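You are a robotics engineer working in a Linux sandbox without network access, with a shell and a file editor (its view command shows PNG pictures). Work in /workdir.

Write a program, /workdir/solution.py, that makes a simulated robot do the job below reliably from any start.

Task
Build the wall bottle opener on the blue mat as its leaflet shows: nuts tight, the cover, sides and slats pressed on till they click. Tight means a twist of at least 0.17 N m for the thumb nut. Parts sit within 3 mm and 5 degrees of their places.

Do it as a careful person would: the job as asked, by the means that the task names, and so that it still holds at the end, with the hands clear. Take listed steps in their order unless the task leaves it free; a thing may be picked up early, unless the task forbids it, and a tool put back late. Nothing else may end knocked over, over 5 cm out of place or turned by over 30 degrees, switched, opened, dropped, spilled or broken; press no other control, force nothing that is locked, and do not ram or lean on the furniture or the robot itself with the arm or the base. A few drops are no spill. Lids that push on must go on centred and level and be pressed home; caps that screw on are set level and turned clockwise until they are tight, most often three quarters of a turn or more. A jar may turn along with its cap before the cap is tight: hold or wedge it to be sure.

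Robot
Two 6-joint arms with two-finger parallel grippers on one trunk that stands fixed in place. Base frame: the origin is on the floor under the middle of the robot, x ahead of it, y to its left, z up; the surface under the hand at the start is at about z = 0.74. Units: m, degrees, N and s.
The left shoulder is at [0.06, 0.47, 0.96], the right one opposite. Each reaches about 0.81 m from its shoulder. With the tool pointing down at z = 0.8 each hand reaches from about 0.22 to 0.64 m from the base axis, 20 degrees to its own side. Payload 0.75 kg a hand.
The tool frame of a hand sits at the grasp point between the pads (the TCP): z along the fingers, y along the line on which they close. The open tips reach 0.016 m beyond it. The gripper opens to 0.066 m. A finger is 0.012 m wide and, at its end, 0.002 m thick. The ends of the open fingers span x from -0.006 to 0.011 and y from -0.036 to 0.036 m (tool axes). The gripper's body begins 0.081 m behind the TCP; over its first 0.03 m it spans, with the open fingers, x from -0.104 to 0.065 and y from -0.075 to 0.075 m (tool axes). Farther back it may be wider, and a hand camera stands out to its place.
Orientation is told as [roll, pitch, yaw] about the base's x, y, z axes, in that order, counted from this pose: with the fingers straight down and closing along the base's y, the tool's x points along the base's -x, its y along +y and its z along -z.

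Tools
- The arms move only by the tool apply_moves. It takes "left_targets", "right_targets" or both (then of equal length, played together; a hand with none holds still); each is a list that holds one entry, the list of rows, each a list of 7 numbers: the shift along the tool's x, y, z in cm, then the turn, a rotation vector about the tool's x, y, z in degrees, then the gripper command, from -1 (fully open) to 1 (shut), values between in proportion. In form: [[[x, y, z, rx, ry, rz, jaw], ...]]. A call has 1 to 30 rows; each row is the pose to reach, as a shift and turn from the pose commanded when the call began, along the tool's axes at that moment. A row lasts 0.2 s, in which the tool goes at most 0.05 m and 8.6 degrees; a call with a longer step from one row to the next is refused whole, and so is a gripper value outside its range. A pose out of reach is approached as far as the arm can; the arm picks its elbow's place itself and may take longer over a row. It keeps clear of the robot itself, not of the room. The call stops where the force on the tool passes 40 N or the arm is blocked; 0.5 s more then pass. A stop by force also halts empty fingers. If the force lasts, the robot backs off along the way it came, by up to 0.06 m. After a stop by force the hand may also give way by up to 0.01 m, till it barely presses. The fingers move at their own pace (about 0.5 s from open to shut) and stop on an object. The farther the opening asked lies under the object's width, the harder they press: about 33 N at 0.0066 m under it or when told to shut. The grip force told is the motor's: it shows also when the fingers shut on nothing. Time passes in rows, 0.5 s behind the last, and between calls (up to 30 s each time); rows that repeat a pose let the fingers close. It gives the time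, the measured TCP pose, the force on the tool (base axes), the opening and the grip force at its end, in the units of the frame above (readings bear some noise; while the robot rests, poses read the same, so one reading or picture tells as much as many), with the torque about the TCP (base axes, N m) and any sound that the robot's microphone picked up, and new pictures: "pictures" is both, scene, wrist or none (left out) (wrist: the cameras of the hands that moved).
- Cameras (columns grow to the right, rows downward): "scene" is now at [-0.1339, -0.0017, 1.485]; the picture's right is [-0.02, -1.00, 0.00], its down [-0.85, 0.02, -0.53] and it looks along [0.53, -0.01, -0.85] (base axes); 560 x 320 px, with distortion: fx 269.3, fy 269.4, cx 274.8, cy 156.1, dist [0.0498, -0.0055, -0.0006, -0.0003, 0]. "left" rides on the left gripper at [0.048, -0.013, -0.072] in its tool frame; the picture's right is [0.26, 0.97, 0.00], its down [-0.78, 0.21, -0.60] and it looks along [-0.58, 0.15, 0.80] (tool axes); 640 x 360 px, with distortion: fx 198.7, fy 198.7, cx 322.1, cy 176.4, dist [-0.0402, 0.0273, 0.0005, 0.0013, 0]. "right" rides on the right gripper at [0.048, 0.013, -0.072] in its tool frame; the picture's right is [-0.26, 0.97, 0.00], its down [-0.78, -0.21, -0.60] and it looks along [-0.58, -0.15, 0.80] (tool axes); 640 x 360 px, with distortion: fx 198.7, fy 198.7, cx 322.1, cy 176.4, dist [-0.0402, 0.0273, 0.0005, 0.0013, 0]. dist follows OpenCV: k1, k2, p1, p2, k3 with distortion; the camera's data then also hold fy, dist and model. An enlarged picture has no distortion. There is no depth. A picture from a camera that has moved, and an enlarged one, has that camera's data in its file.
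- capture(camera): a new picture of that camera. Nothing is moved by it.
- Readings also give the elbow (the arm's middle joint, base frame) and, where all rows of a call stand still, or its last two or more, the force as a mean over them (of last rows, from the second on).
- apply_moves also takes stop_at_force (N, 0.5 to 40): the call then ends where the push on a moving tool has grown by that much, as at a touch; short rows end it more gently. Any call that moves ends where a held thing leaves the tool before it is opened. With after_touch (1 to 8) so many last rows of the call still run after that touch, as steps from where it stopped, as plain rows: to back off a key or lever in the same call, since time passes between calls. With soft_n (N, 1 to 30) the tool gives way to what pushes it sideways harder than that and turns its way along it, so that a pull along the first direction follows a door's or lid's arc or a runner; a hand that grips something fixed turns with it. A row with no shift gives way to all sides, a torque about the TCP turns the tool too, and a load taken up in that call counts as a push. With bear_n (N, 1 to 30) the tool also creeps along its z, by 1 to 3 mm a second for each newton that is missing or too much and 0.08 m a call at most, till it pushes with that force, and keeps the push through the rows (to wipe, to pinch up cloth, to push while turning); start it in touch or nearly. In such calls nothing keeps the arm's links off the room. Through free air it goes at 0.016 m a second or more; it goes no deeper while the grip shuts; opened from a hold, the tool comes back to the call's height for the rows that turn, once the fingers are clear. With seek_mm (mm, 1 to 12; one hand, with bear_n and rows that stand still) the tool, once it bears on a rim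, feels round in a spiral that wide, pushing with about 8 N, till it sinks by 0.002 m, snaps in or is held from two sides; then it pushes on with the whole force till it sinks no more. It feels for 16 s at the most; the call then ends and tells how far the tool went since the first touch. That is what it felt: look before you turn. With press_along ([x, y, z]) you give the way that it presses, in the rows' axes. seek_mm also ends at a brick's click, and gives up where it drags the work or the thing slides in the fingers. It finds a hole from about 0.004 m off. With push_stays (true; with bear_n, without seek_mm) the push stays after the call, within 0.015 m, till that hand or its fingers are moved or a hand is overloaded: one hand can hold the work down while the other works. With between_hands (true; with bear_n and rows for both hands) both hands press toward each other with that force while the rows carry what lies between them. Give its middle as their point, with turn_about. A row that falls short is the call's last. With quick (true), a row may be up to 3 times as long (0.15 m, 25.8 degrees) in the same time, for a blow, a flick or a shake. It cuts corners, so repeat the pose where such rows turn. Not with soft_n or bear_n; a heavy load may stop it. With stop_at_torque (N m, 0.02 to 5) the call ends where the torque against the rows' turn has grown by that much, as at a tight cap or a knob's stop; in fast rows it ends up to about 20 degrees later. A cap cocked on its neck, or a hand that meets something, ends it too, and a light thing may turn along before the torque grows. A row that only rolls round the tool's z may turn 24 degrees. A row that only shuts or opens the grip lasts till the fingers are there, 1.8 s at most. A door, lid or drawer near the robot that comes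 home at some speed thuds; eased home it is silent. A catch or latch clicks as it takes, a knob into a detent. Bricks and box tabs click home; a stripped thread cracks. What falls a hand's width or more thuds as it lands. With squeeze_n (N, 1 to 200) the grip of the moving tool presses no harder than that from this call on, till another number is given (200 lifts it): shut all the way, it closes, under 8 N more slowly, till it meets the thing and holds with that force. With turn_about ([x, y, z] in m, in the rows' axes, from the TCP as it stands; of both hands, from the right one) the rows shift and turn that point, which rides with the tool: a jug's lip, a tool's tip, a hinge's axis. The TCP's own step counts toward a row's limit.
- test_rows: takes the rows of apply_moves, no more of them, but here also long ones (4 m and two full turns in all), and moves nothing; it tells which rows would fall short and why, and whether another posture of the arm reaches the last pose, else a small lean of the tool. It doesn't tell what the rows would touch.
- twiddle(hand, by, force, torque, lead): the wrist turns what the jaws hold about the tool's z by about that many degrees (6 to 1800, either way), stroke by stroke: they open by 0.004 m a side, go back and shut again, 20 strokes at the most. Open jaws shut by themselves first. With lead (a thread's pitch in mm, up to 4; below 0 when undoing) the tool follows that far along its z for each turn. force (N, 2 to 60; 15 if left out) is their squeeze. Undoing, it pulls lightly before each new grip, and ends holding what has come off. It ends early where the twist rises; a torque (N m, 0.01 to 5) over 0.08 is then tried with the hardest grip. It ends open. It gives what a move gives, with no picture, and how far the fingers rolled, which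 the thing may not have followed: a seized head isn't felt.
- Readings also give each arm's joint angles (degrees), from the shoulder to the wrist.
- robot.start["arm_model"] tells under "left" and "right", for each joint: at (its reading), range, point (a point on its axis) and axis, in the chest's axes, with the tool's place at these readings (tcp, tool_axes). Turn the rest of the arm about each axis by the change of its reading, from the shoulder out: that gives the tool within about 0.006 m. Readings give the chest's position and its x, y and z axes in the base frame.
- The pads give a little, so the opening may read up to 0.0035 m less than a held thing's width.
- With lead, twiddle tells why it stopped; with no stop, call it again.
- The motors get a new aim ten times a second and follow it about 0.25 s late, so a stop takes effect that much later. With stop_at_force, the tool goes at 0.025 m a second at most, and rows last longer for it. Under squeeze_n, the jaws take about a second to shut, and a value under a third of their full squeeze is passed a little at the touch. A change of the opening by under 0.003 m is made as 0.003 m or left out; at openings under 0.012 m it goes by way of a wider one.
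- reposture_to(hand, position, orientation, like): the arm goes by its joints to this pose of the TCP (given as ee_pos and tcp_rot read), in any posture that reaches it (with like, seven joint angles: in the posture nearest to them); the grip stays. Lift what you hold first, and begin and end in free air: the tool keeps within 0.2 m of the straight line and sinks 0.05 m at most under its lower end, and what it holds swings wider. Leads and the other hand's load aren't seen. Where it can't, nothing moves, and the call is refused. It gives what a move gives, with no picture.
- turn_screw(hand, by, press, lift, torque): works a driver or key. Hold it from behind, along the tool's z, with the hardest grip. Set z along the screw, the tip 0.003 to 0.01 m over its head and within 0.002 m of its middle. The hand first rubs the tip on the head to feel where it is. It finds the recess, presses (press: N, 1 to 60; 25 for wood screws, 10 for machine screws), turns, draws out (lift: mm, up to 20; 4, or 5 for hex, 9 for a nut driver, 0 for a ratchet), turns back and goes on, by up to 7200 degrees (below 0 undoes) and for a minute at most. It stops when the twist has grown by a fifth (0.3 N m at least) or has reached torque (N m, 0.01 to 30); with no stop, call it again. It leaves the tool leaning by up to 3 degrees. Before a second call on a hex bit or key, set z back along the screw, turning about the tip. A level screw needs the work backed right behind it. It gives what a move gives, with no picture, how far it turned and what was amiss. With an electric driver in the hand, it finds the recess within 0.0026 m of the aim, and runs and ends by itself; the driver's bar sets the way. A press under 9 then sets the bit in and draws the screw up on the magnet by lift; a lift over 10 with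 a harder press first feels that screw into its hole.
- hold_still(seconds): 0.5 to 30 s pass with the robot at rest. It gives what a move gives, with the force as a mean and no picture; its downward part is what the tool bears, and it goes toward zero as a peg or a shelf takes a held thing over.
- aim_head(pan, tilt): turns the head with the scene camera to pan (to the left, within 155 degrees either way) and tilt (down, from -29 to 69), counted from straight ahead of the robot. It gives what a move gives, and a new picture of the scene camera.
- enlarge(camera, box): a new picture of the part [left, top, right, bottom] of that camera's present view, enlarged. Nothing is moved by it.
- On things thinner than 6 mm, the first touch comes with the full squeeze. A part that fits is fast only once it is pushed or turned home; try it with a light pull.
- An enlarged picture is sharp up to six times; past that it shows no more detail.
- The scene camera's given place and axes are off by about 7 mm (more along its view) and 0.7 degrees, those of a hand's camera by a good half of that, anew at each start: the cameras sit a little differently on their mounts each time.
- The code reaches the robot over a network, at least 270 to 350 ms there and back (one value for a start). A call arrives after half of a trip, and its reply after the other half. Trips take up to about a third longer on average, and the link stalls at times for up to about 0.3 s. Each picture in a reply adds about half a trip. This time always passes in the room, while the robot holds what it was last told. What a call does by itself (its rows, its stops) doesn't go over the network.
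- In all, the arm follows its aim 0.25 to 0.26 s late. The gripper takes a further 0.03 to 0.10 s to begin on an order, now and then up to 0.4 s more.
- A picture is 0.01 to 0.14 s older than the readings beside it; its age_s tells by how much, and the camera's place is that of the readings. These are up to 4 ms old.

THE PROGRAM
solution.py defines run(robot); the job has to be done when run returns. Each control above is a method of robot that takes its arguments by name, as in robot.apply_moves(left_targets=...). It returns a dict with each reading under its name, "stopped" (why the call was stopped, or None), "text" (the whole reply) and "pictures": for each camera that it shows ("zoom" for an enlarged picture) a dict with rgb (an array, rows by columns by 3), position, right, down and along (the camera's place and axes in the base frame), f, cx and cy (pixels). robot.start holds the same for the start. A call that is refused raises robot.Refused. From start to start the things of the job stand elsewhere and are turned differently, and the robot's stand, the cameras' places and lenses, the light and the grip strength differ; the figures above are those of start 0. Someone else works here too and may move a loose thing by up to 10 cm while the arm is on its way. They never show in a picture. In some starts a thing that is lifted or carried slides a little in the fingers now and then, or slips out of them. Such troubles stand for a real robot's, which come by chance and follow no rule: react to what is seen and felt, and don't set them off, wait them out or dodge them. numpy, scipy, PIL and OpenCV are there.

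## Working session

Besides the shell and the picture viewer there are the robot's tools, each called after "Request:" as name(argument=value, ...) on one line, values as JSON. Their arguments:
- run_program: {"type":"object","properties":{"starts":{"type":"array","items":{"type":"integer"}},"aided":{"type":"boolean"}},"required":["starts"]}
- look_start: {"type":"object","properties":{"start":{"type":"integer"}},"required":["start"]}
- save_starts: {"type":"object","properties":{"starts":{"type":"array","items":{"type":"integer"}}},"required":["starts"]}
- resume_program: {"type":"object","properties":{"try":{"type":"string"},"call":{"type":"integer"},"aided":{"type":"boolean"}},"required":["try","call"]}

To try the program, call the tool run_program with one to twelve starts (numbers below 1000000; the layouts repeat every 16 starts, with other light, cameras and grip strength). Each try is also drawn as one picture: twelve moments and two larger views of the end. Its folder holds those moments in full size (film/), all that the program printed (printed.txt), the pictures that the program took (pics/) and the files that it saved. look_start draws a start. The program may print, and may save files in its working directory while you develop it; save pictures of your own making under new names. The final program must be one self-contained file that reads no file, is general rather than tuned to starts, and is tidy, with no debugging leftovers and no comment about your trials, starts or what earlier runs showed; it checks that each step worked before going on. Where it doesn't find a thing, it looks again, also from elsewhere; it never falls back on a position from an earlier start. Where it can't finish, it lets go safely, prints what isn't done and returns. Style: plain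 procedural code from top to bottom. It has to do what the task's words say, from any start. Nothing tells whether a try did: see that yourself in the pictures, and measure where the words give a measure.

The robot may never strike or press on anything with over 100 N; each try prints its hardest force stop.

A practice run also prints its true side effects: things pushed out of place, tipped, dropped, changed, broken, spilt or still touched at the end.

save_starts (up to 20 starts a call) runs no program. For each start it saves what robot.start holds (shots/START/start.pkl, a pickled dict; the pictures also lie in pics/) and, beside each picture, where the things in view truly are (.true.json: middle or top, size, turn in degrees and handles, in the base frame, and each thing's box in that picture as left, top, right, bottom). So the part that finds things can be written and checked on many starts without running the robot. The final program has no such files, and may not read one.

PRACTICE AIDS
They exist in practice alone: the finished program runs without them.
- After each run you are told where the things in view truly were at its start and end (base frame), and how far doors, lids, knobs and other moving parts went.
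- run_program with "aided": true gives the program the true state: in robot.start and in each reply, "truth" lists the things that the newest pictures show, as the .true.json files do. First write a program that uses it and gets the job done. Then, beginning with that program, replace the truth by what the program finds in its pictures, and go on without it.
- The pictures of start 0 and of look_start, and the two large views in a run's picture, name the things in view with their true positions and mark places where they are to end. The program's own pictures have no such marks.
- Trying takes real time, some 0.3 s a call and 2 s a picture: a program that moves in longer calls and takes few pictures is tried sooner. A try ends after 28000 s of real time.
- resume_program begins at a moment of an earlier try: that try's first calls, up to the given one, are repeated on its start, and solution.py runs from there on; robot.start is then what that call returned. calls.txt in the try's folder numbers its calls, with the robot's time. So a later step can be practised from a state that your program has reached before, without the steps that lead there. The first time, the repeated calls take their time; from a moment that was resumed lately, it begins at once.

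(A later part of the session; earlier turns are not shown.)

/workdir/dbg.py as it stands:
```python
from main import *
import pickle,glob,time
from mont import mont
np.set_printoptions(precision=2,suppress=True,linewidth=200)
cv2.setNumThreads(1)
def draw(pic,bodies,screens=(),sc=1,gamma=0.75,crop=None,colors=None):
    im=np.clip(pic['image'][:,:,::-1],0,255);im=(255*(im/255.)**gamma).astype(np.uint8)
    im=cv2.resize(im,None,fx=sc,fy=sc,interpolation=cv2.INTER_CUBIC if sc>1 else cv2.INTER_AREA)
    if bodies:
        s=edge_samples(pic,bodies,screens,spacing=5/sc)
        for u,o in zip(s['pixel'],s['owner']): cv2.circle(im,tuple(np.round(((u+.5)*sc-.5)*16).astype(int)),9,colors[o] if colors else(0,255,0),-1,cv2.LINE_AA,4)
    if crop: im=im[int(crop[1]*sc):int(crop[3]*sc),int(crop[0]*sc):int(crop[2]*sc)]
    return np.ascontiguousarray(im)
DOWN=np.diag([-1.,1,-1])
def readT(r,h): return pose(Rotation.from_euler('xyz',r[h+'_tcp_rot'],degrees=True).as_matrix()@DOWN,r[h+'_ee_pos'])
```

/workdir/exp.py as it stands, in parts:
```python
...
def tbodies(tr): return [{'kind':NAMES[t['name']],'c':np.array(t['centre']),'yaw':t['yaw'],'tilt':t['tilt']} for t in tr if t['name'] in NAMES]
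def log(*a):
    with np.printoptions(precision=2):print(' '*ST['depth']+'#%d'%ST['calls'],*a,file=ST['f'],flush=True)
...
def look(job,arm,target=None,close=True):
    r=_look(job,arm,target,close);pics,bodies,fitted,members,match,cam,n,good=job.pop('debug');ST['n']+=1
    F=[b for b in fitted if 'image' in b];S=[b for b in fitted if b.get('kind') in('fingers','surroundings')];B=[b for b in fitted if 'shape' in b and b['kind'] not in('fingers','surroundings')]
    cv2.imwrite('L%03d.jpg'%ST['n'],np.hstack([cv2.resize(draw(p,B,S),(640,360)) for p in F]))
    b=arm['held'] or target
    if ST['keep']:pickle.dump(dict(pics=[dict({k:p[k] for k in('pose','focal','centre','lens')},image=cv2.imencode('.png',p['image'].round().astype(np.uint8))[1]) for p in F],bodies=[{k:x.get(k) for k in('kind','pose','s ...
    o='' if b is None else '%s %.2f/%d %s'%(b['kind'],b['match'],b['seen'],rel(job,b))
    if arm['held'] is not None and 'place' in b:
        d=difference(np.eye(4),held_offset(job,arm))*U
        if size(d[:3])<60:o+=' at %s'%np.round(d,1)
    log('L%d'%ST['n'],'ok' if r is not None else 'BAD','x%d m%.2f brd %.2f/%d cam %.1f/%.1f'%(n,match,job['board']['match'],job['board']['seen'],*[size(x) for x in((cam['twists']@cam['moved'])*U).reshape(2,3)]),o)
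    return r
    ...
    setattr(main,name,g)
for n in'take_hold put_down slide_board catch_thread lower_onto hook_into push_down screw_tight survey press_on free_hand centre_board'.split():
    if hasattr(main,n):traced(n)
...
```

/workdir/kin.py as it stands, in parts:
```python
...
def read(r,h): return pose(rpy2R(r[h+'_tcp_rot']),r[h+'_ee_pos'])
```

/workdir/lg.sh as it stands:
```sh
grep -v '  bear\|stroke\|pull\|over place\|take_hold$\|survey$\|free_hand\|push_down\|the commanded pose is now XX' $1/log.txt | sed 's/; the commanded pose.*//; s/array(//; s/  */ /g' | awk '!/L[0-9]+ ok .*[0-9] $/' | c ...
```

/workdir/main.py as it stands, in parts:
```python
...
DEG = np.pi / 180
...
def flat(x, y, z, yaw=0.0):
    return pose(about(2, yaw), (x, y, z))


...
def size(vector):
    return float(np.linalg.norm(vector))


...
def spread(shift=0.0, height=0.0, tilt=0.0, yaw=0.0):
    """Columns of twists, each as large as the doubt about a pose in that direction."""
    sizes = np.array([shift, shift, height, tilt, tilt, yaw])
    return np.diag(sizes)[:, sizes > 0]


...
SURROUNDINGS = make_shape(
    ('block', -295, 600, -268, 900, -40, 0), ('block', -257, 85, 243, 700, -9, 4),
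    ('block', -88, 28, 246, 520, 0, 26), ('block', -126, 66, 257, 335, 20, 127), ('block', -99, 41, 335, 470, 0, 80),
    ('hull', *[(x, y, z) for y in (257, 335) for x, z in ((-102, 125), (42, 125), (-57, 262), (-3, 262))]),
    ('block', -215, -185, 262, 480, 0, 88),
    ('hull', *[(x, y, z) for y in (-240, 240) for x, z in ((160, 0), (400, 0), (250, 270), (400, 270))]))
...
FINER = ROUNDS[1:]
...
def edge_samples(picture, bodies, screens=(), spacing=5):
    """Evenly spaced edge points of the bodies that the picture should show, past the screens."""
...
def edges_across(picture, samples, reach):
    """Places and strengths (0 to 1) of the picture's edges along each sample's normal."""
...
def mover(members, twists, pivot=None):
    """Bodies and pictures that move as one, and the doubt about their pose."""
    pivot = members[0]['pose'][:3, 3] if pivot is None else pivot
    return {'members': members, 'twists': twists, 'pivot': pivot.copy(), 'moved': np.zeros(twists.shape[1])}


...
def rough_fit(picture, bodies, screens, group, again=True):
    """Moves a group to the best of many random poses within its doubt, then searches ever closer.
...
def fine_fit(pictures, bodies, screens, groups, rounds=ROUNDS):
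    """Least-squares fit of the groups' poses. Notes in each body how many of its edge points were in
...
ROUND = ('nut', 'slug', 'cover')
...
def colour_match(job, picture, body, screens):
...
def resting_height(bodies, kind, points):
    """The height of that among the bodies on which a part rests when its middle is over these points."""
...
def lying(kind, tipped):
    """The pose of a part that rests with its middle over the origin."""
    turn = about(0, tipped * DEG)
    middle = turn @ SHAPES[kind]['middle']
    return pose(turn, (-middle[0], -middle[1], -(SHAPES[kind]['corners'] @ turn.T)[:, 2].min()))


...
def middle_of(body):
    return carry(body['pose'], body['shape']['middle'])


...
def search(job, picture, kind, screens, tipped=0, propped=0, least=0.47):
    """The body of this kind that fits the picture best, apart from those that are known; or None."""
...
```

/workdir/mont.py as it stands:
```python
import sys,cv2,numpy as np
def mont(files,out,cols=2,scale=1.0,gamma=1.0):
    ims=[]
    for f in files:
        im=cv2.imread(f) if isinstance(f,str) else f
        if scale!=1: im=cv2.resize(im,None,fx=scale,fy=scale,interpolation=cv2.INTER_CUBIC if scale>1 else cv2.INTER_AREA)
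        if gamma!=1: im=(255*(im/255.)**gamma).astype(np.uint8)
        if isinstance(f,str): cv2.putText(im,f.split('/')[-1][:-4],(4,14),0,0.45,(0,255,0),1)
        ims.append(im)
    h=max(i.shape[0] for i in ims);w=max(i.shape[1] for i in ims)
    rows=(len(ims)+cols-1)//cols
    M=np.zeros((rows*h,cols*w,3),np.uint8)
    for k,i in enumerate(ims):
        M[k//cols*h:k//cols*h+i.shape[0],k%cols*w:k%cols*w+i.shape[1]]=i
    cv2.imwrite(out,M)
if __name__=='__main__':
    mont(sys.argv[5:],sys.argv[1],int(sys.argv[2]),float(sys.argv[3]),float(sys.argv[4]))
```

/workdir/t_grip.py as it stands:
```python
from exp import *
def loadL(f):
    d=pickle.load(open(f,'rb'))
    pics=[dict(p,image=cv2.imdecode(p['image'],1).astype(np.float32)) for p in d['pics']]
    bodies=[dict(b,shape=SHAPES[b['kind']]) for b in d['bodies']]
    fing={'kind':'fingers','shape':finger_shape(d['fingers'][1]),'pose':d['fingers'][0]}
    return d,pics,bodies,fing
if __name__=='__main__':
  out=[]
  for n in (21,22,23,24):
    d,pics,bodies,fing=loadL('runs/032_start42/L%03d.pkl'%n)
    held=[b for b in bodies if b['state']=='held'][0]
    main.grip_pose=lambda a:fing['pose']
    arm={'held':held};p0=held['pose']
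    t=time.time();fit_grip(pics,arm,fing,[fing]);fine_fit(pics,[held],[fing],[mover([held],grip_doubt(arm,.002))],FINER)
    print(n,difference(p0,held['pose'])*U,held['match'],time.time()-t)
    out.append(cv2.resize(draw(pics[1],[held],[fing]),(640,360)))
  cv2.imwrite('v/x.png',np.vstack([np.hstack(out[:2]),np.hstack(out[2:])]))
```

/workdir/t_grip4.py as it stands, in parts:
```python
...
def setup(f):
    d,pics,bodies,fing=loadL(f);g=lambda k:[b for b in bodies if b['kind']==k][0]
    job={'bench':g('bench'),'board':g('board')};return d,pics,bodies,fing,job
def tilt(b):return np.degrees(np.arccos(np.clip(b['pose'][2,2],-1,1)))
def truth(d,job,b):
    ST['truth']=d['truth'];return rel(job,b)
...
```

```bash
cd /workdir; export PYTHONPATH=.:$PYTHONPATH OMP_NUM_THREADS=1; sed -i 's/np.arccos(min(1,body\[.pose.\]\[2,2\]))/np.arccos(np.clip(body["pose"][2,2],-1,1))/' exp.py; cat > t_fall.py <<'E'
from t_grip4 import *
import re
def allh(f):
    d,pics,bodies,fing,job=setup(f)
    if not d['target']:return
    part=bodies[d['target'][0]]
    if part['kind'] not in ROUND or part['state']!='loose':return
    screens=[fing,{'kind':'surroundings','shape':SURROUNDINGS,'pose':job['bench']['pose']}]+[b for b in bodies if b is not part]
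    middle = middle_of(part);t0=time.time()
    spot = (*middle[:2], resting_height(screens, part['kind'], middle[None])[0])
    out=[]
    for t in range(0,181,30):
        for yaw in np.linspace(0, 2 * np.pi, 1 + int(14 * np.sin(t * DEG)), endpoint=False):
            trial=dict(part,pose=flat(*spot,yaw)@lying(part['kind'],t));g=mover([trial],spread(0.005, 0.002, 6 * DEG, 8 * DEG),middle)
            rough_fit(pics[0],[trial],screens,g,False);fine_fit(pics[:1],[trial],screens,[g]);fine_fit(pics,[trial],screens,[g],FINER)
            out.append((t,trial['match'],trial['seen'],tilt(trial),(middle_of(trial)-middle)*1e3))
    T=[t for t in tbodies(d['truth']) if t['kind']==part['kind']]
    s=truth(d,job,part);tt=s.split('/')[-1] if s else '?%s'%[round(t['tilt']) for t in T]
    e=re.search(r'err \[(.*?)\]',s);e=e and size(np.array(e[1].split(),float))
    B=[max((o for o in out if o[0]==t),key=lambda o:o[1]*o[2]/(o[2]+20)) for t in range(0,181,30)]
    print(f[9:-4].replace('start',''),part['kind'],'PH' if e and e>20 else '',tt,' '.join('%.0f'%(b[1]*100) for b in B),'best t%.0f n%d'%max(((b[3],b[2]),b[1]*b[2]/(b[2]+20)) [::-1] for b in B)[1],flush=True)
fs=[]
for lg in sorted(glob.glob('runs/041*/log.txt')+glob.glob('runs/040_start[79]*/log.txt')):
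    prev=''
    for l in open(lg):
        m=re.search(r' L(\d+) (ok|BAD) x[45].* (nut|slug|cover) ',l)
        if m and 'take_hold' in prev:fs.append(lg[:-7]+'L%03d.pkl'%int(m[1]))
        prev=l
for f in fs[int(sys.argv[1])::2]:allh(f)
E
(timeout 570 python3 t_fall.py 0 > o0.txt & timeout 570 python3 t_fall.py 1 > o1.txt; wait); sort -k3,4 o0.txt o1.txt | sed 's/ nut//; s/best //' | paste - - | column -t -s$'\t'
```

```text
bash: column: command not found
```

```bash
cd /workdir; sort -k3,4 o0.txt o1.txt | sed 's/ nut//; s/best //; s/^04._//' | awk '{printf "%s%s",$0,(NR%2?" | ":"\n")}'
```

```text
109/L078  0 47 45 49 44 38 43 39 t48 n190 | 109/L072  0 52 44 45 38 38 45 41 t12 n211
78/L020  0 57 55 59 42 36 41 49 t5 n207 | 106/L026  0 64 63 39 35 34 32 32 t0 n243
94/L020  0 64 60 49 46 40 33 34 t1 n235 | 101/L028  0 66 58 46 49 35 36 32 t0 n243
106/L030  0 66 66 45 41 34 32 33 t2 n235 | 101/L039  0 67 78 51 54 37 40 55 t45 n132
101/L029  0 69 45 52 50 40 41 37 t0 n246 | 103/L041  0 69 51 51 53 44 42 42 t0 n245
109/L069  0 69 68 41 39 38 35 60 t1 n244 | 71/L018  0 70 70 49 45 35 36 56 t0 n239
106/L036  0 71 70 48 56 30 42 39 t0 n247 | 94/L034  0 72 67 48 47 38 42 35 t0 n242
108/L024  0 74 61 64 49 51 46 49 t0 n197 | 72/L030  0 75 73 55 55 45 39 42 t1 n232
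94/L027  0 77 52 47 54 50 44 34 t1 n224 | 79/L054 cover  0 81 47 46 48 36 45 67 t0 n225
100/L072  163 56 50 54 51 51 77 76 t163 n238 | 103/L021  180 38 54 47 53 45 46 67 t179 n316
109/L050  180 56 47 45 45 39 75 75 t180 n280 | 109/L054  180 58 49 47 36 40 65 66 t179 n328
100/L075  180 61 46 46 35 38 41 65 t180 n289 | 106/L020  180 67 59 52 37 39 66 66 t179 n288
109/L060  180 77 74 37 42 45 57 69 t2 n127 | 79/L046 slug  4 85 84 56 58 69 68 84 t4 n246
106/L032  57 34 41 71 37 38 37 39 t58 n148 | 106/L027  90 32 40 44 68 42 41 40 t90 n256
108/L034  90 37 39 48 61 46 37 42 t93 n225 | 109/L043  90 37 49 51 67 45 43 55 t90 n250
94/L049  90 37 47 50 76 48 46 38 t78 n104 | 101/L030  90 40 44 53 82 48 42 38 t91 n240
108/L033  90 40 49 49 70 39 47 46 t92 n248 | 71/L031  90 40 49 56 74 49 41 35 t91 n243
92/L024  90 40 44 47 66 54 43 45 t93 n272 | 103/L034  90 42 42 44 73 54 40 45 t88 n219
108/L026  90 42 47 51 75 48 45 40 t90 n335 | 101/L032  90 43 49 51 69 61 43 42 t90 n238
108/L022  90 44 49 53 74 44 45 33 t90 n314 | 109/L040  90 44 45 48 65 51 43 41 t93 n249
103/L030  90 47 55 54 74 50 52 49 t89 n298 | 109/L039  90 48 54 56 77 59 54 52 t89 n156
103/L037  90 49 59 56 80 49 64 49 t89 n242 | 109/L075  90 50 47 66 69 51 51 36 t94 n93
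101/L033  90 52 51 51 75 49 44 46 t90 n295 | 109/L074  90 54 46 55 47 44 52 43 t3 n129
103/L028  90 55 53 55 77 51 52 47 t89 n286 | 108/L025  90 56 59 57 77 51 47 52 t89 n255
101/L021  93 44 49 63 77 57 44 45 t92 n297 | 100/L041 PH 0 33 37 41 70 51 39 27 t88 n179
100/L042 PH 0 31 39 40 66 30 31 27 t88 n212 | 100/L048 PH 0 36 46 52 60 38 32 30 t93 n124
94/L047 PH 0 85 62 63 67 41 47 44 t2 n82 | 94/L057 PH 0 34 36 51 43 60 36 22 t113 n47
100/L058 PH 153 41 61 55 39 37 68 38 t154 n301 | 100/L063 PH 163 31 33 39 73 45 30 28 t93 n54
109/L073 PH 90 39 41 72 67 61 62 70 t126 n60 | 
```

```bash
cd /workdir; python3 mont.py v/x.png 2 0.6 0.8 runs/041_start100/L041.jpg runs/041_start100/L048.jpg runs/041_start109/L072.jpg runs/041_start109/L078.jpg runs/041_start109/L074.jpg runs/041_start106/L020.jpg runs/041_start109/L060.jpg runs/041_start109/L051.jpg; sh lg.sh runs/041_start109 | awk '/L50 /,/L62 /' | grep -v 'FAILED\|hand \[' | cut -c1-130
```

```text
 #322 L50 ok x5 m0.69 brd 0.80/43 cam 1.4/0.1 nut 0.61/216 true [ 253. -206. 8.] err [ 0.2 2.4 -7.4] tilt 0/180
#326 put_down
 #330 L51 ok x5 m0.66 brd 0.71/46 cam 6.8/0.4 nut 0.59/266 true [ -77. -220. 50.] err [-3.6 -1. -6.6] tilt 1/179 at [ 0.9 3.6 31. 
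 #336 L52 ok x5 m0.65 brd 0.55/36 cam 0.4/0.3 nut 0.53/225 true [ -79. -213. 12.] err [-2.1 -2. 0.5] tilt 90/180
#336 PLAN nut ('rest', 'left', 2.7, 55, [-0., -0., 12.]))
 #340 !! None None ['left hand out of reach, approached as far as the arm can']
 #342 L53 ok x5 m0.58 brd 0.00/0 cam 1.7/0.4 nut 0.58/183 true [ -79. -213. 12.] err [-3.3 3.1 -7.3] tilt 1/180
#342 take_hold FALSE
#342 PLAN nut ('fit', 'left', 4.4, 5, [ 0., -0., 12.]))
 #346 L54 ok x5 m0.60 brd 0.77/11 cam 2.5/1.0 nut 0.55/209 true [ -79. -213. 12.] err [-4.2 0.6 -7. ] tilt 1/180
#354 L55 ok x5 m0.62 brd 0.72/196 cam 2.8/0.6 nut 0.62/256 true [-137. -2. 80.] err [ 0.7 0.5 -8.4] tilt 1/179 at [ 1.7 0.9 26.1 0
#355 lower_onto
 #358 L56 ok x5 m0.61 brd 0.73/171 cam 0.6/0.1 nut 0.61/257 true [-138. -2. 69.] err [ 0.8 -0. -7.6] tilt 1/179 at [ 2.6 1.3 15.9 
 #363 L57 ok x5 m0.62 brd 0.77/154 cam 0.3/0.1 nut 0.60/258 true [-138. -3. 59.] err [-0. 0.3 -7.3] tilt 1/179 at [ 3.6 1.8 6.2 0.
#363 catch_thread
#376 L58 BAD x5 m0.60 brd 0.78/291 cam 3.2/0.8 nut 0.26/234 true [-216. 18. 8.] err [ 80.9 -17.6 47.6] tilt 0/180
#379 L59 BAD x5 m0.62 brd 0.77/329 cam 0.7/0.1 nut 0.20/148 true [-216. 18. 8.] err [ 80.7 -17.7 28.4] tilt 0/180
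 #386 F27 scene ['nut'] FOUND nut 0.85 true [-216. 18. 8.] err [-1. 0.2 -0.5] tilt 180/180
#386 PLAN nut ('rest', 'left', 5.2, 35, [ 0., 0., 12.]))
 #390 L60 ok x5 m0.68 brd 0.80/100 cam 0.7/0.2 nut 0.69/254 true [-216. 18. 8.] err [-0.4 -0. -0.5] tilt 178/180
#398 put_down
 #402 L61 ok x1 m0.75 brd 0.80/459 cam 1.3/0.3 nut 0.71/296 true [61. -3. 74.] err [ 0.5 1.6 -0.1] tilt 90/90 at [-22.8 35.5 0.6 0
 #408 L62 ok x5 m0.69 brd 0.77/441 cam 0.2/0.1 nut 0.62/368 true [61. -0. 32.] err [ 0. 0.4 -0.3] tilt 90/90
```

View /workdir/v/x.png

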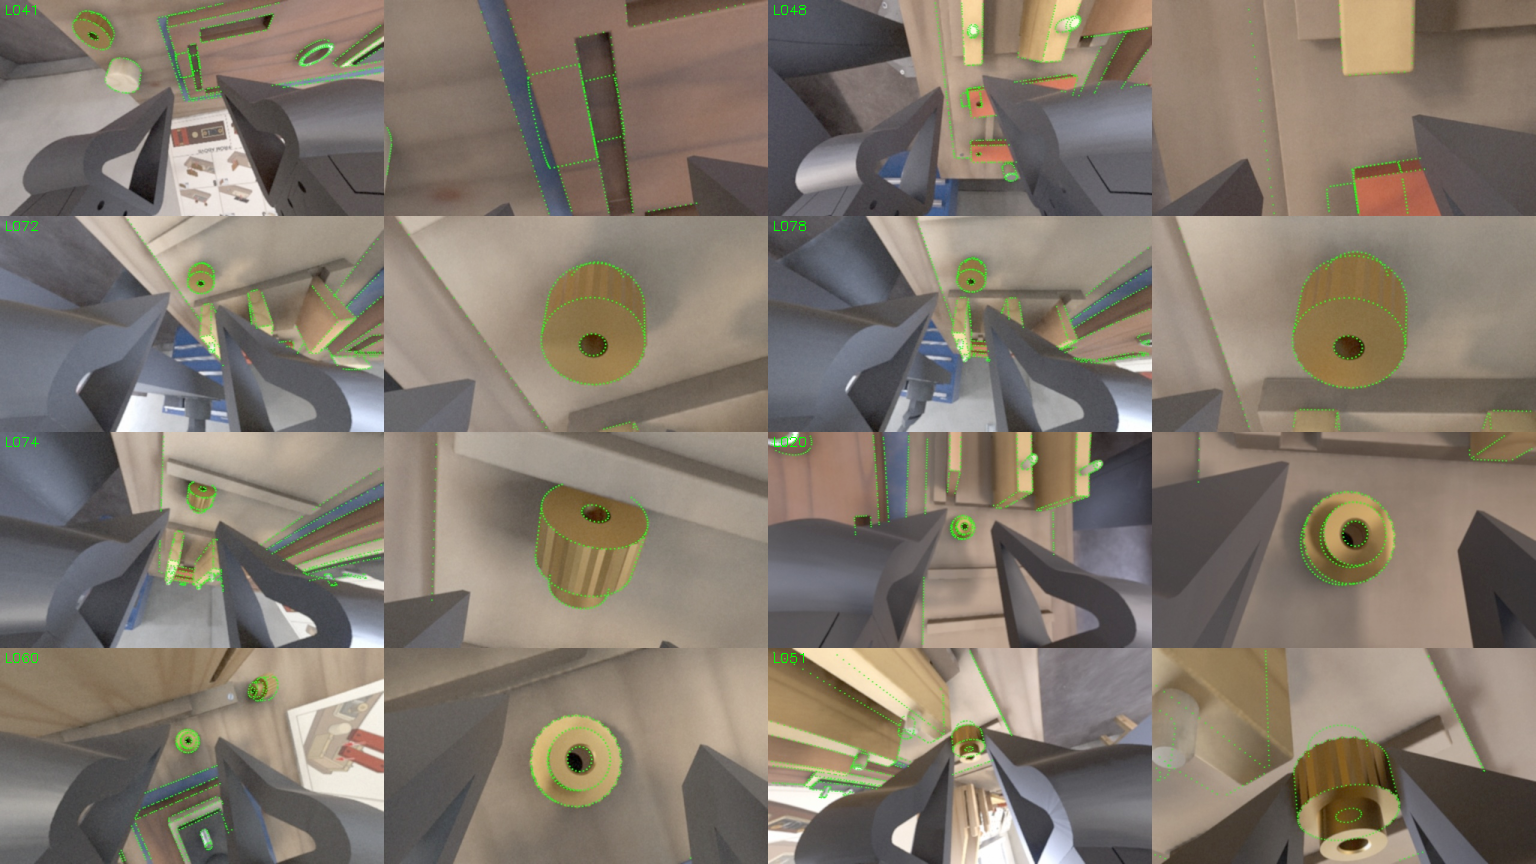

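```bash
cd /workdir; export PYTHONPATH=.:$PYTHONPATH OMP_NUM_THREADS=1; cat > t_weak.py <<'E'
from t_grip4 import *
import re
def weakest(pics,b,screens):
    M,A=[],[]
    for p in pics:
        s=edge_samples(p,[b],screens);pl,st=edges_across(p,s,4);noise=np.hypot(1,.0003*p['focal'][0]/s['depth'])
        M.append((st*np.exp(-.5*(pl/np.maximum(1,.8*noise)[:,None])**2)).max(1));A.append(np.arctan2(*s['normal'].T))
    M,A=np.concatenate(M),np.concatenate(A);w=np.cos(A[:,None]-np.arange(6)*np.pi/6)**4
    return M.mean() if len(M) else 0,len(M),((M@w)/(w.sum(0)+1)).min()
R={}
for lg in sorted(glob.glob('runs/04[01]*/log.txt')):
    prev=''
    for l in open(lg):
        m=re.search(r' L(\d+) (ok|BAD).* (\w+) (\d\.\d\d)/(\d+) true \[.*?\] err \[(.*?)\] tilt (\d+)/(\d+)',l)
        if m and 'take_hold' in prev and m[3]!='board' and float(m[4])>.5:
            d,pics,bodies,fing,job=setup(lg[:-7]+'L%03d.pkl'%int(m[1]))
            if d['target']:
                b=bodies[d['target'][0]];e=size(np.array(m[6].split(),float));sc=[fing]+[x for x in bodies if x is not b];r=weakest(pics,b,sc);b['kind']
                c=colour_match(job,pics[0],b,sc)
                R.setdefault((m[3],e>20),[]).append((r[2],r[0],r[1],c))
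        if 'bear' not in l:prev=l
for k,v in sorted(R.items()):
    v=sorted(v);print(k,len(v),' '.join('%.2f(%.2f/%d c%.1f)'%x for x in (v[::-1][:10] if k[1] else v[:5])),'| colour pct',np.round(np.percentile([x[3] for x in v],[0,10,50,100])*100))
E
timeout 500 python3 t_weak.py
```

```text
('bottom', False) 11 0.54(0.58/204 c0.0) 0.56(0.75/211 c0.0) 0.68(0.75/214 c0.0) 0.69(0.72/212 c0.0) 0.71(0.75/215 c0.0) | colour pct [0. 0. 0. 0.]
('cover', False) 16 0.63(0.75/222 c0.0) 0.75(0.81/208 c0.0) 0.75(0.83/216 c0.0) 0.76(0.81/225 c0.0) 0.76(0.86/216 c0.0) | colour pct [0. 0. 0. 0.]
('nut', False) 111 0.43(0.65/257 c0.0) 0.51(0.56/212 c0.0) 0.51(0.55/209 c0.0) 0.52(0.55/242 c0.0) 0.52(0.57/226 c0.0) | colour pct [ 0.  0.  0. 86.]
('nut', True) 8 0.54(0.60/126 c0.0) 0.35(0.69/177 c0.0) 0.35(0.79/20 c0.0) 0.28(0.52/197 c0.3) 0.24(0.61/203 c0.0) 0.14(0.60/142 c0.0) 0.14(0.71/41 c0.3) 0.01(0.51/4 c0.0) | colour pct [ 0.  0.  0. 33.]
('opener', False) 42 0.42(0.64/271 c0.8) 0.55(0.75/269 c0.8) 0.59(0.76/270 c0.7) 0.59(0.71/261 c0.8) 0.59(0.78/347 c0.8) | colour pct [ 0. 27. 80. 96.]
('plinth', False) 34 0.40(0.64/358 c0.0) 0.74(0.86/390 c0.0) 0.77(0.87/400 c0.0) 0.81(0.88/326 c0.0) 0.87(0.94/319 c0.0) | colour pct [0. 0. 0. 0.]
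('plinth', True) 19 0.60(0.65/240 c0.0) 0.59(0.64/224 c0.0) 0.57(0.62/224 c0.0) 0.55(0.63/263 c0.0) 0.55(0.62/250 c0.0) 0.54(0.62/248 c0.0) 0.54(0.60/227 c0.0) 0.49(0.69/338 c0.0) 0.47(0.56/379 c0.0) 0.47(0.56/226 c0.0) | colour pct [0. 0. 0. 0.]
('side', False) 22 0.56(0.69/329 c0.7) 0.57(0.63/339 c0.8) 0.58(0.73/294 c0.8) 0.61(0.69/351 c0.7) 0.62(0.79/330 c0.8) | colour pct [33. 45. 72. 84.]
('slat', False) 22 0.78(0.85/326 c0.0) 0.78(0.82/263 c0.0) 0.79(0.85/253 c0.0) 0.80(0.90/265 c0.0) 0.82(0.91/249 c0.0) | colour pct [0. 0. 0. 0.]
('slug', False) 16 0.59(0.70/236 c0.0) 0.65(0.75/254 c0.0) 0.67(0.74/256 c0.0) 0.68(0.77/237 c0.0) 0.69(0.76/257 c0.0) | colour pct [0. 0. 0. 0.]
```

```bash
cd /workdir; export PYTHONPATH=.:$PYTHONPATH OMP_NUM_THREADS=1; python3 - <<'E'
s=open('t_grip.py').read()
s=s.replace("    fing={","    bodies=[b for i,b in enumerate(bodies) if not any(np.array_equal(b['pose'],c['pose']) and b['kind']==c['kind'] for c in bodies[:i])]\n    fing={",1)
open('t_grip.py','w').write(s)
E
(timeout 570 python3 t_fall.py 0 > o0.txt & timeout 570 python3 t_fall.py 1 > o1.txt; wait); sort -k3,4 o0.txt o1.txt | sed 's/ nut//; s/best //; s/^04._//; s/ t[0-9]* n/ n/' | awk '{printf "%s%s",$0,(NR%2?" | ":"\n")}'
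```

```text
109/L072  0 58 48 43 34 37 32 29 n243 | 78/L020  0 58 61 44 30 47 27 26 n235
109/L078  0 60 55 48 34 36 32 35 n250 | 106/L026  0 64 56 39 30 32 30 29 n243
94/L020  0 64 59 45 36 39 33 27 n237 | 101/L028  0 66 59 46 37 37 36 29 n243
106/L030  0 66 66 38 50 43 29 28 n235 | 101/L039  0 67 67 49 39 37 32 31 n248
101/L029  0 69 52 50 39 36 37 31 n246 | 103/L041  0 69 50 49 46 40 40 36 n246
109/L069  0 69 68 39 33 32 35 30 n244 | 71/L018  0 70 70 50 38 39 39 35 n239
106/L036  0 71 70 46 41 30 34 30 n247 | 94/L034  0 72 51 47 38 41 42 37 n242
108/L024  0 74 61 64 39 45 46 49 n197 | 72/L030  0 75 75 61 35 35 44 44 n228
94/L027  0 77 48 44 50 54 45 42 n224 | 79/L054 cover  0 81 52 45 48 38 39 50 n225
100/L072  163 56 46 43 49 40 75 74 n310 | 103/L021  180 43 50 47 49 45 41 67 n316
109/L050  180 56 47 44 41 37 74 75 n313 | 109/L054  180 58 44 47 37 40 65 66 n328
100/L075  180 61 45 44 33 51 65 65 n321 | 106/L020  180 62 52 47 33 32 66 66 n290
109/L060  180 74 68 38 63 39 68 69 n151 | 79/L046 slug  4 85 85 56 54 72 67 84 n246
106/L032  57 31 41 73 31 42 34 28 n246 | 106/L027  90 26 38 40 68 36 37 33 n256
109/L043  90 32 49 51 67 37 40 34 n254 | 109/L040  90 34 42 46 65 50 40 37 n247
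94/L049  90 35 48 48 74 47 41 37 n112 | 71/L031  90 37 43 50 74 45 42 33 n243
108/L026  90 39 48 47 75 47 59 35 n336 | 108/L034  90 39 39 41 61 44 39 39 n230
109/L075  90 39 41 48 66 44 43 33 n234 | 101/L032  90 40 46 41 72 42 39 34 n309
103/L034  90 41 42 43 73 42 38 36 n219 | 92/L024  90 41 43 59 66 50 39 32 n272
101/L030  90 42 44 50 82 49 39 35 n239 | 108/L022  90 43 43 51 74 44 42 32 n314
108/L033  90 43 46 50 70 43 43 39 n248 | 101/L033  90 45 52 54 75 48 38 35 n295
109/L039  90 46 55 46 67 57 48 39 n257 | 103/L030  90 47 50 49 74 50 48 49 n298
109/L074  90 47 42 54 65 62 41 37 n228 | 103/L037  90 50 67 51 80 54 56 45 n242
108/L025  90 50 63 48 77 47 44 41 n255 | 103/L028  90 52 52 61 77 52 52 46 n286
101/L021  93 45 49 52 77 46 42 41 n297 | 100/L041 PH 0 29 41 40 62 56 39 30 n205
100/L042 PH 0 31 39 40 66 30 31 27 n212 | 100/L048 PH 0 34 43 53 60 34 32 28 n124
94/L047 PH 0 85 62 63 67 41 47 44 n82 | 94/L057 PH 0 34 36 51 42 60 36 21 n47
100/L058 PH 153 47 61 43 42 37 68 29 n311 | 100/L063 PH 163 30 33 39 73 45 30 28 n54
109/L073 PH 90 39 41 72 67 61 62 63 n62 | 
```

```bash
cd /workdir; export PYTHONPATH=.:$PYTHONPATH OMP_NUM_THREADS=1; timeout 500 python3 t_weak.py
```

```text
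('bottom', False) 11 0.54(0.58/204 c0.7) 0.56(0.75/211 c0.9) 0.68(0.75/214 c0.8) 0.69(0.72/212 c0.2) 0.71(0.75/215 c0.6) | colour pct [21. 56. 66. 88.]
('cover', False) 16 0.63(0.75/222 c0.5) 0.75(0.81/208 c0.7) 0.75(0.83/216 c0.0) 0.76(0.81/225 c0.8) 0.76(0.86/216 c0.1) | colour pct [ 1.  2. 67. 91.]
('nut', False) 111 0.43(0.65/257 c0.7) 0.51(0.56/212 c0.3) 0.51(0.55/209 c0.1) 0.52(0.55/242 c0.1) 0.52(0.57/226 c0.8) | colour pct [ 1. 11. 50. 89.]
('nut', True) 8 0.54(0.60/126 c0.0) 0.35(0.69/177 c0.0) 0.35(0.79/20 c0.0) 0.28(0.52/197 c0.3) 0.24(0.61/203 c0.0) 0.14(0.60/142 c0.0) 0.14(0.71/41 c0.1) 0.01(0.51/4 c0.0) | colour pct [ 0.  0.  1. 33.]
('opener', False) 42 0.42(0.64/271 c0.9) 0.55(0.75/269 c0.9) 0.59(0.76/270 c0.7) 0.59(0.71/261 c0.7) 0.59(0.78/347 c0.9) | colour pct [ 0. 21. 84. 92.]
('plinth', False) 34 0.40(0.64/358 c0.9) 0.74(0.86/390 c0.7) 0.77(0.87/400 c0.1) 0.81(0.88/326 c0.5) 0.87(0.94/319 c0.9) | colour pct [ 8. 59. 87. 96.]
('plinth', True) 19 0.60(0.65/240 c0.2) 0.59(0.64/224 c0.1) 0.57(0.62/224 c0.1) 0.55(0.63/263 c0.4) 0.55(0.62/250 c0.1) 0.54(0.62/248 c0.5) 0.54(0.60/227 c0.2) 0.49(0.69/338 c0.3) 0.47(0.56/379 c0.2) 0.47(0.56/226 c0.2) | colour pct [11. 12. 19. 63.]
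('side', False) 22 0.56(0.69/329 c0.6) 0.57(0.63/339 c0.6) 0.58(0.73/294 c0.8) 0.61(0.69/351 c0.8) 0.62(0.79/330 c0.7) | colour pct [31. 47. 71. 83.]
('slat', False) 22 0.78(0.85/326 c0.0) 0.78(0.82/263 c0.0) 0.79(0.85/253 c0.1) 0.80(0.90/265 c0.8) 0.82(0.91/249 c0.4) | colour pct [ 1.  2. 39. 89.]
('slug', False) 16 0.59(0.70/236 c0.8) 0.65(0.75/254 c0.0) 0.67(0.74/256 c0.0) 0.68(0.77/237 c0.2) 0.69(0.76/257 c0.0) | colour pct [ 0.  1. 34. 85.]
```

```bash
cd /workdir; ls; wc -l src/*.py; cat build.py; cat solution.py
```

```text
__pycache__
ba.pkl
ba.py
ba2.py
band.py
body.py
build.py
col.py
dbg.py
dev.py
ed.py
err.py
exp.py
final.py
final_031.py
fing.py
kin.py
lay.py
ld.py
lg.sh
main.py
mkset.py
mont.py
mv.py
mv2.py
mv3.py
mv4.py
o0.txt
o1.txt
pics
rect.py
rep.py
rep2.py
rep3.py
runs
set
shots
solution.py
src
src_027
src_032
src_038
src_039
start0
stiff.py
stub_batch.py
t1.py
t2.py
t_F.py
t_a.py
t_c1.py
t_c2.py
t_cov.py
t_cover.py
t_dbg.py
t_dim.py
t_fall.py
t_fetch.py
t_fetch2.py
t_fetch3.py
t_fetch4.py
t_find.py
t_gb.py
t_grip.py
t_grip2.py
t_grip3.py
t_grip4.py
t_ly.py
t_ly2.py
t_map.py
t_model.py
t_mv.py
t_mv2.py
t_nm.py
t_nut.py
t_pl2.py
t_plan.py
t_s39.py
t_s39b.py
t_sc.py
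t_sur.py
t_tone.py
t_tone2.py
t_tw.py
t_v1.py
t_way.py
t_weak.py
t_x.py
tones.pkl
v
vis.py
   283 src/a_geometry.py
   180 src/b_vision.py
   261 src/c_find.py
   198 src/d_arms.py
   461 src/e_plan.py
   196 src/f_look.py
   538 src/g_skills.py
    85 src/h_run.py
  2202 total
import glob,sys
text=''.join(open(f).read() for f in sorted(glob.glob('/workdir/src/[a-z]_*.py'))).rstrip()+'\n'
open('/workdir/main.py','w').write(text)
clean=''.join(l for l in text.splitlines(True) if "job['log']" not in l and "job['debug']" not in l)
open('/workdir/final.py','w').write(clean)
import sys; sys.path.insert(0,'/workdir')
from exp import *
def run(robot): drops(robot,plinth=1,opener=1,nut=3)
```

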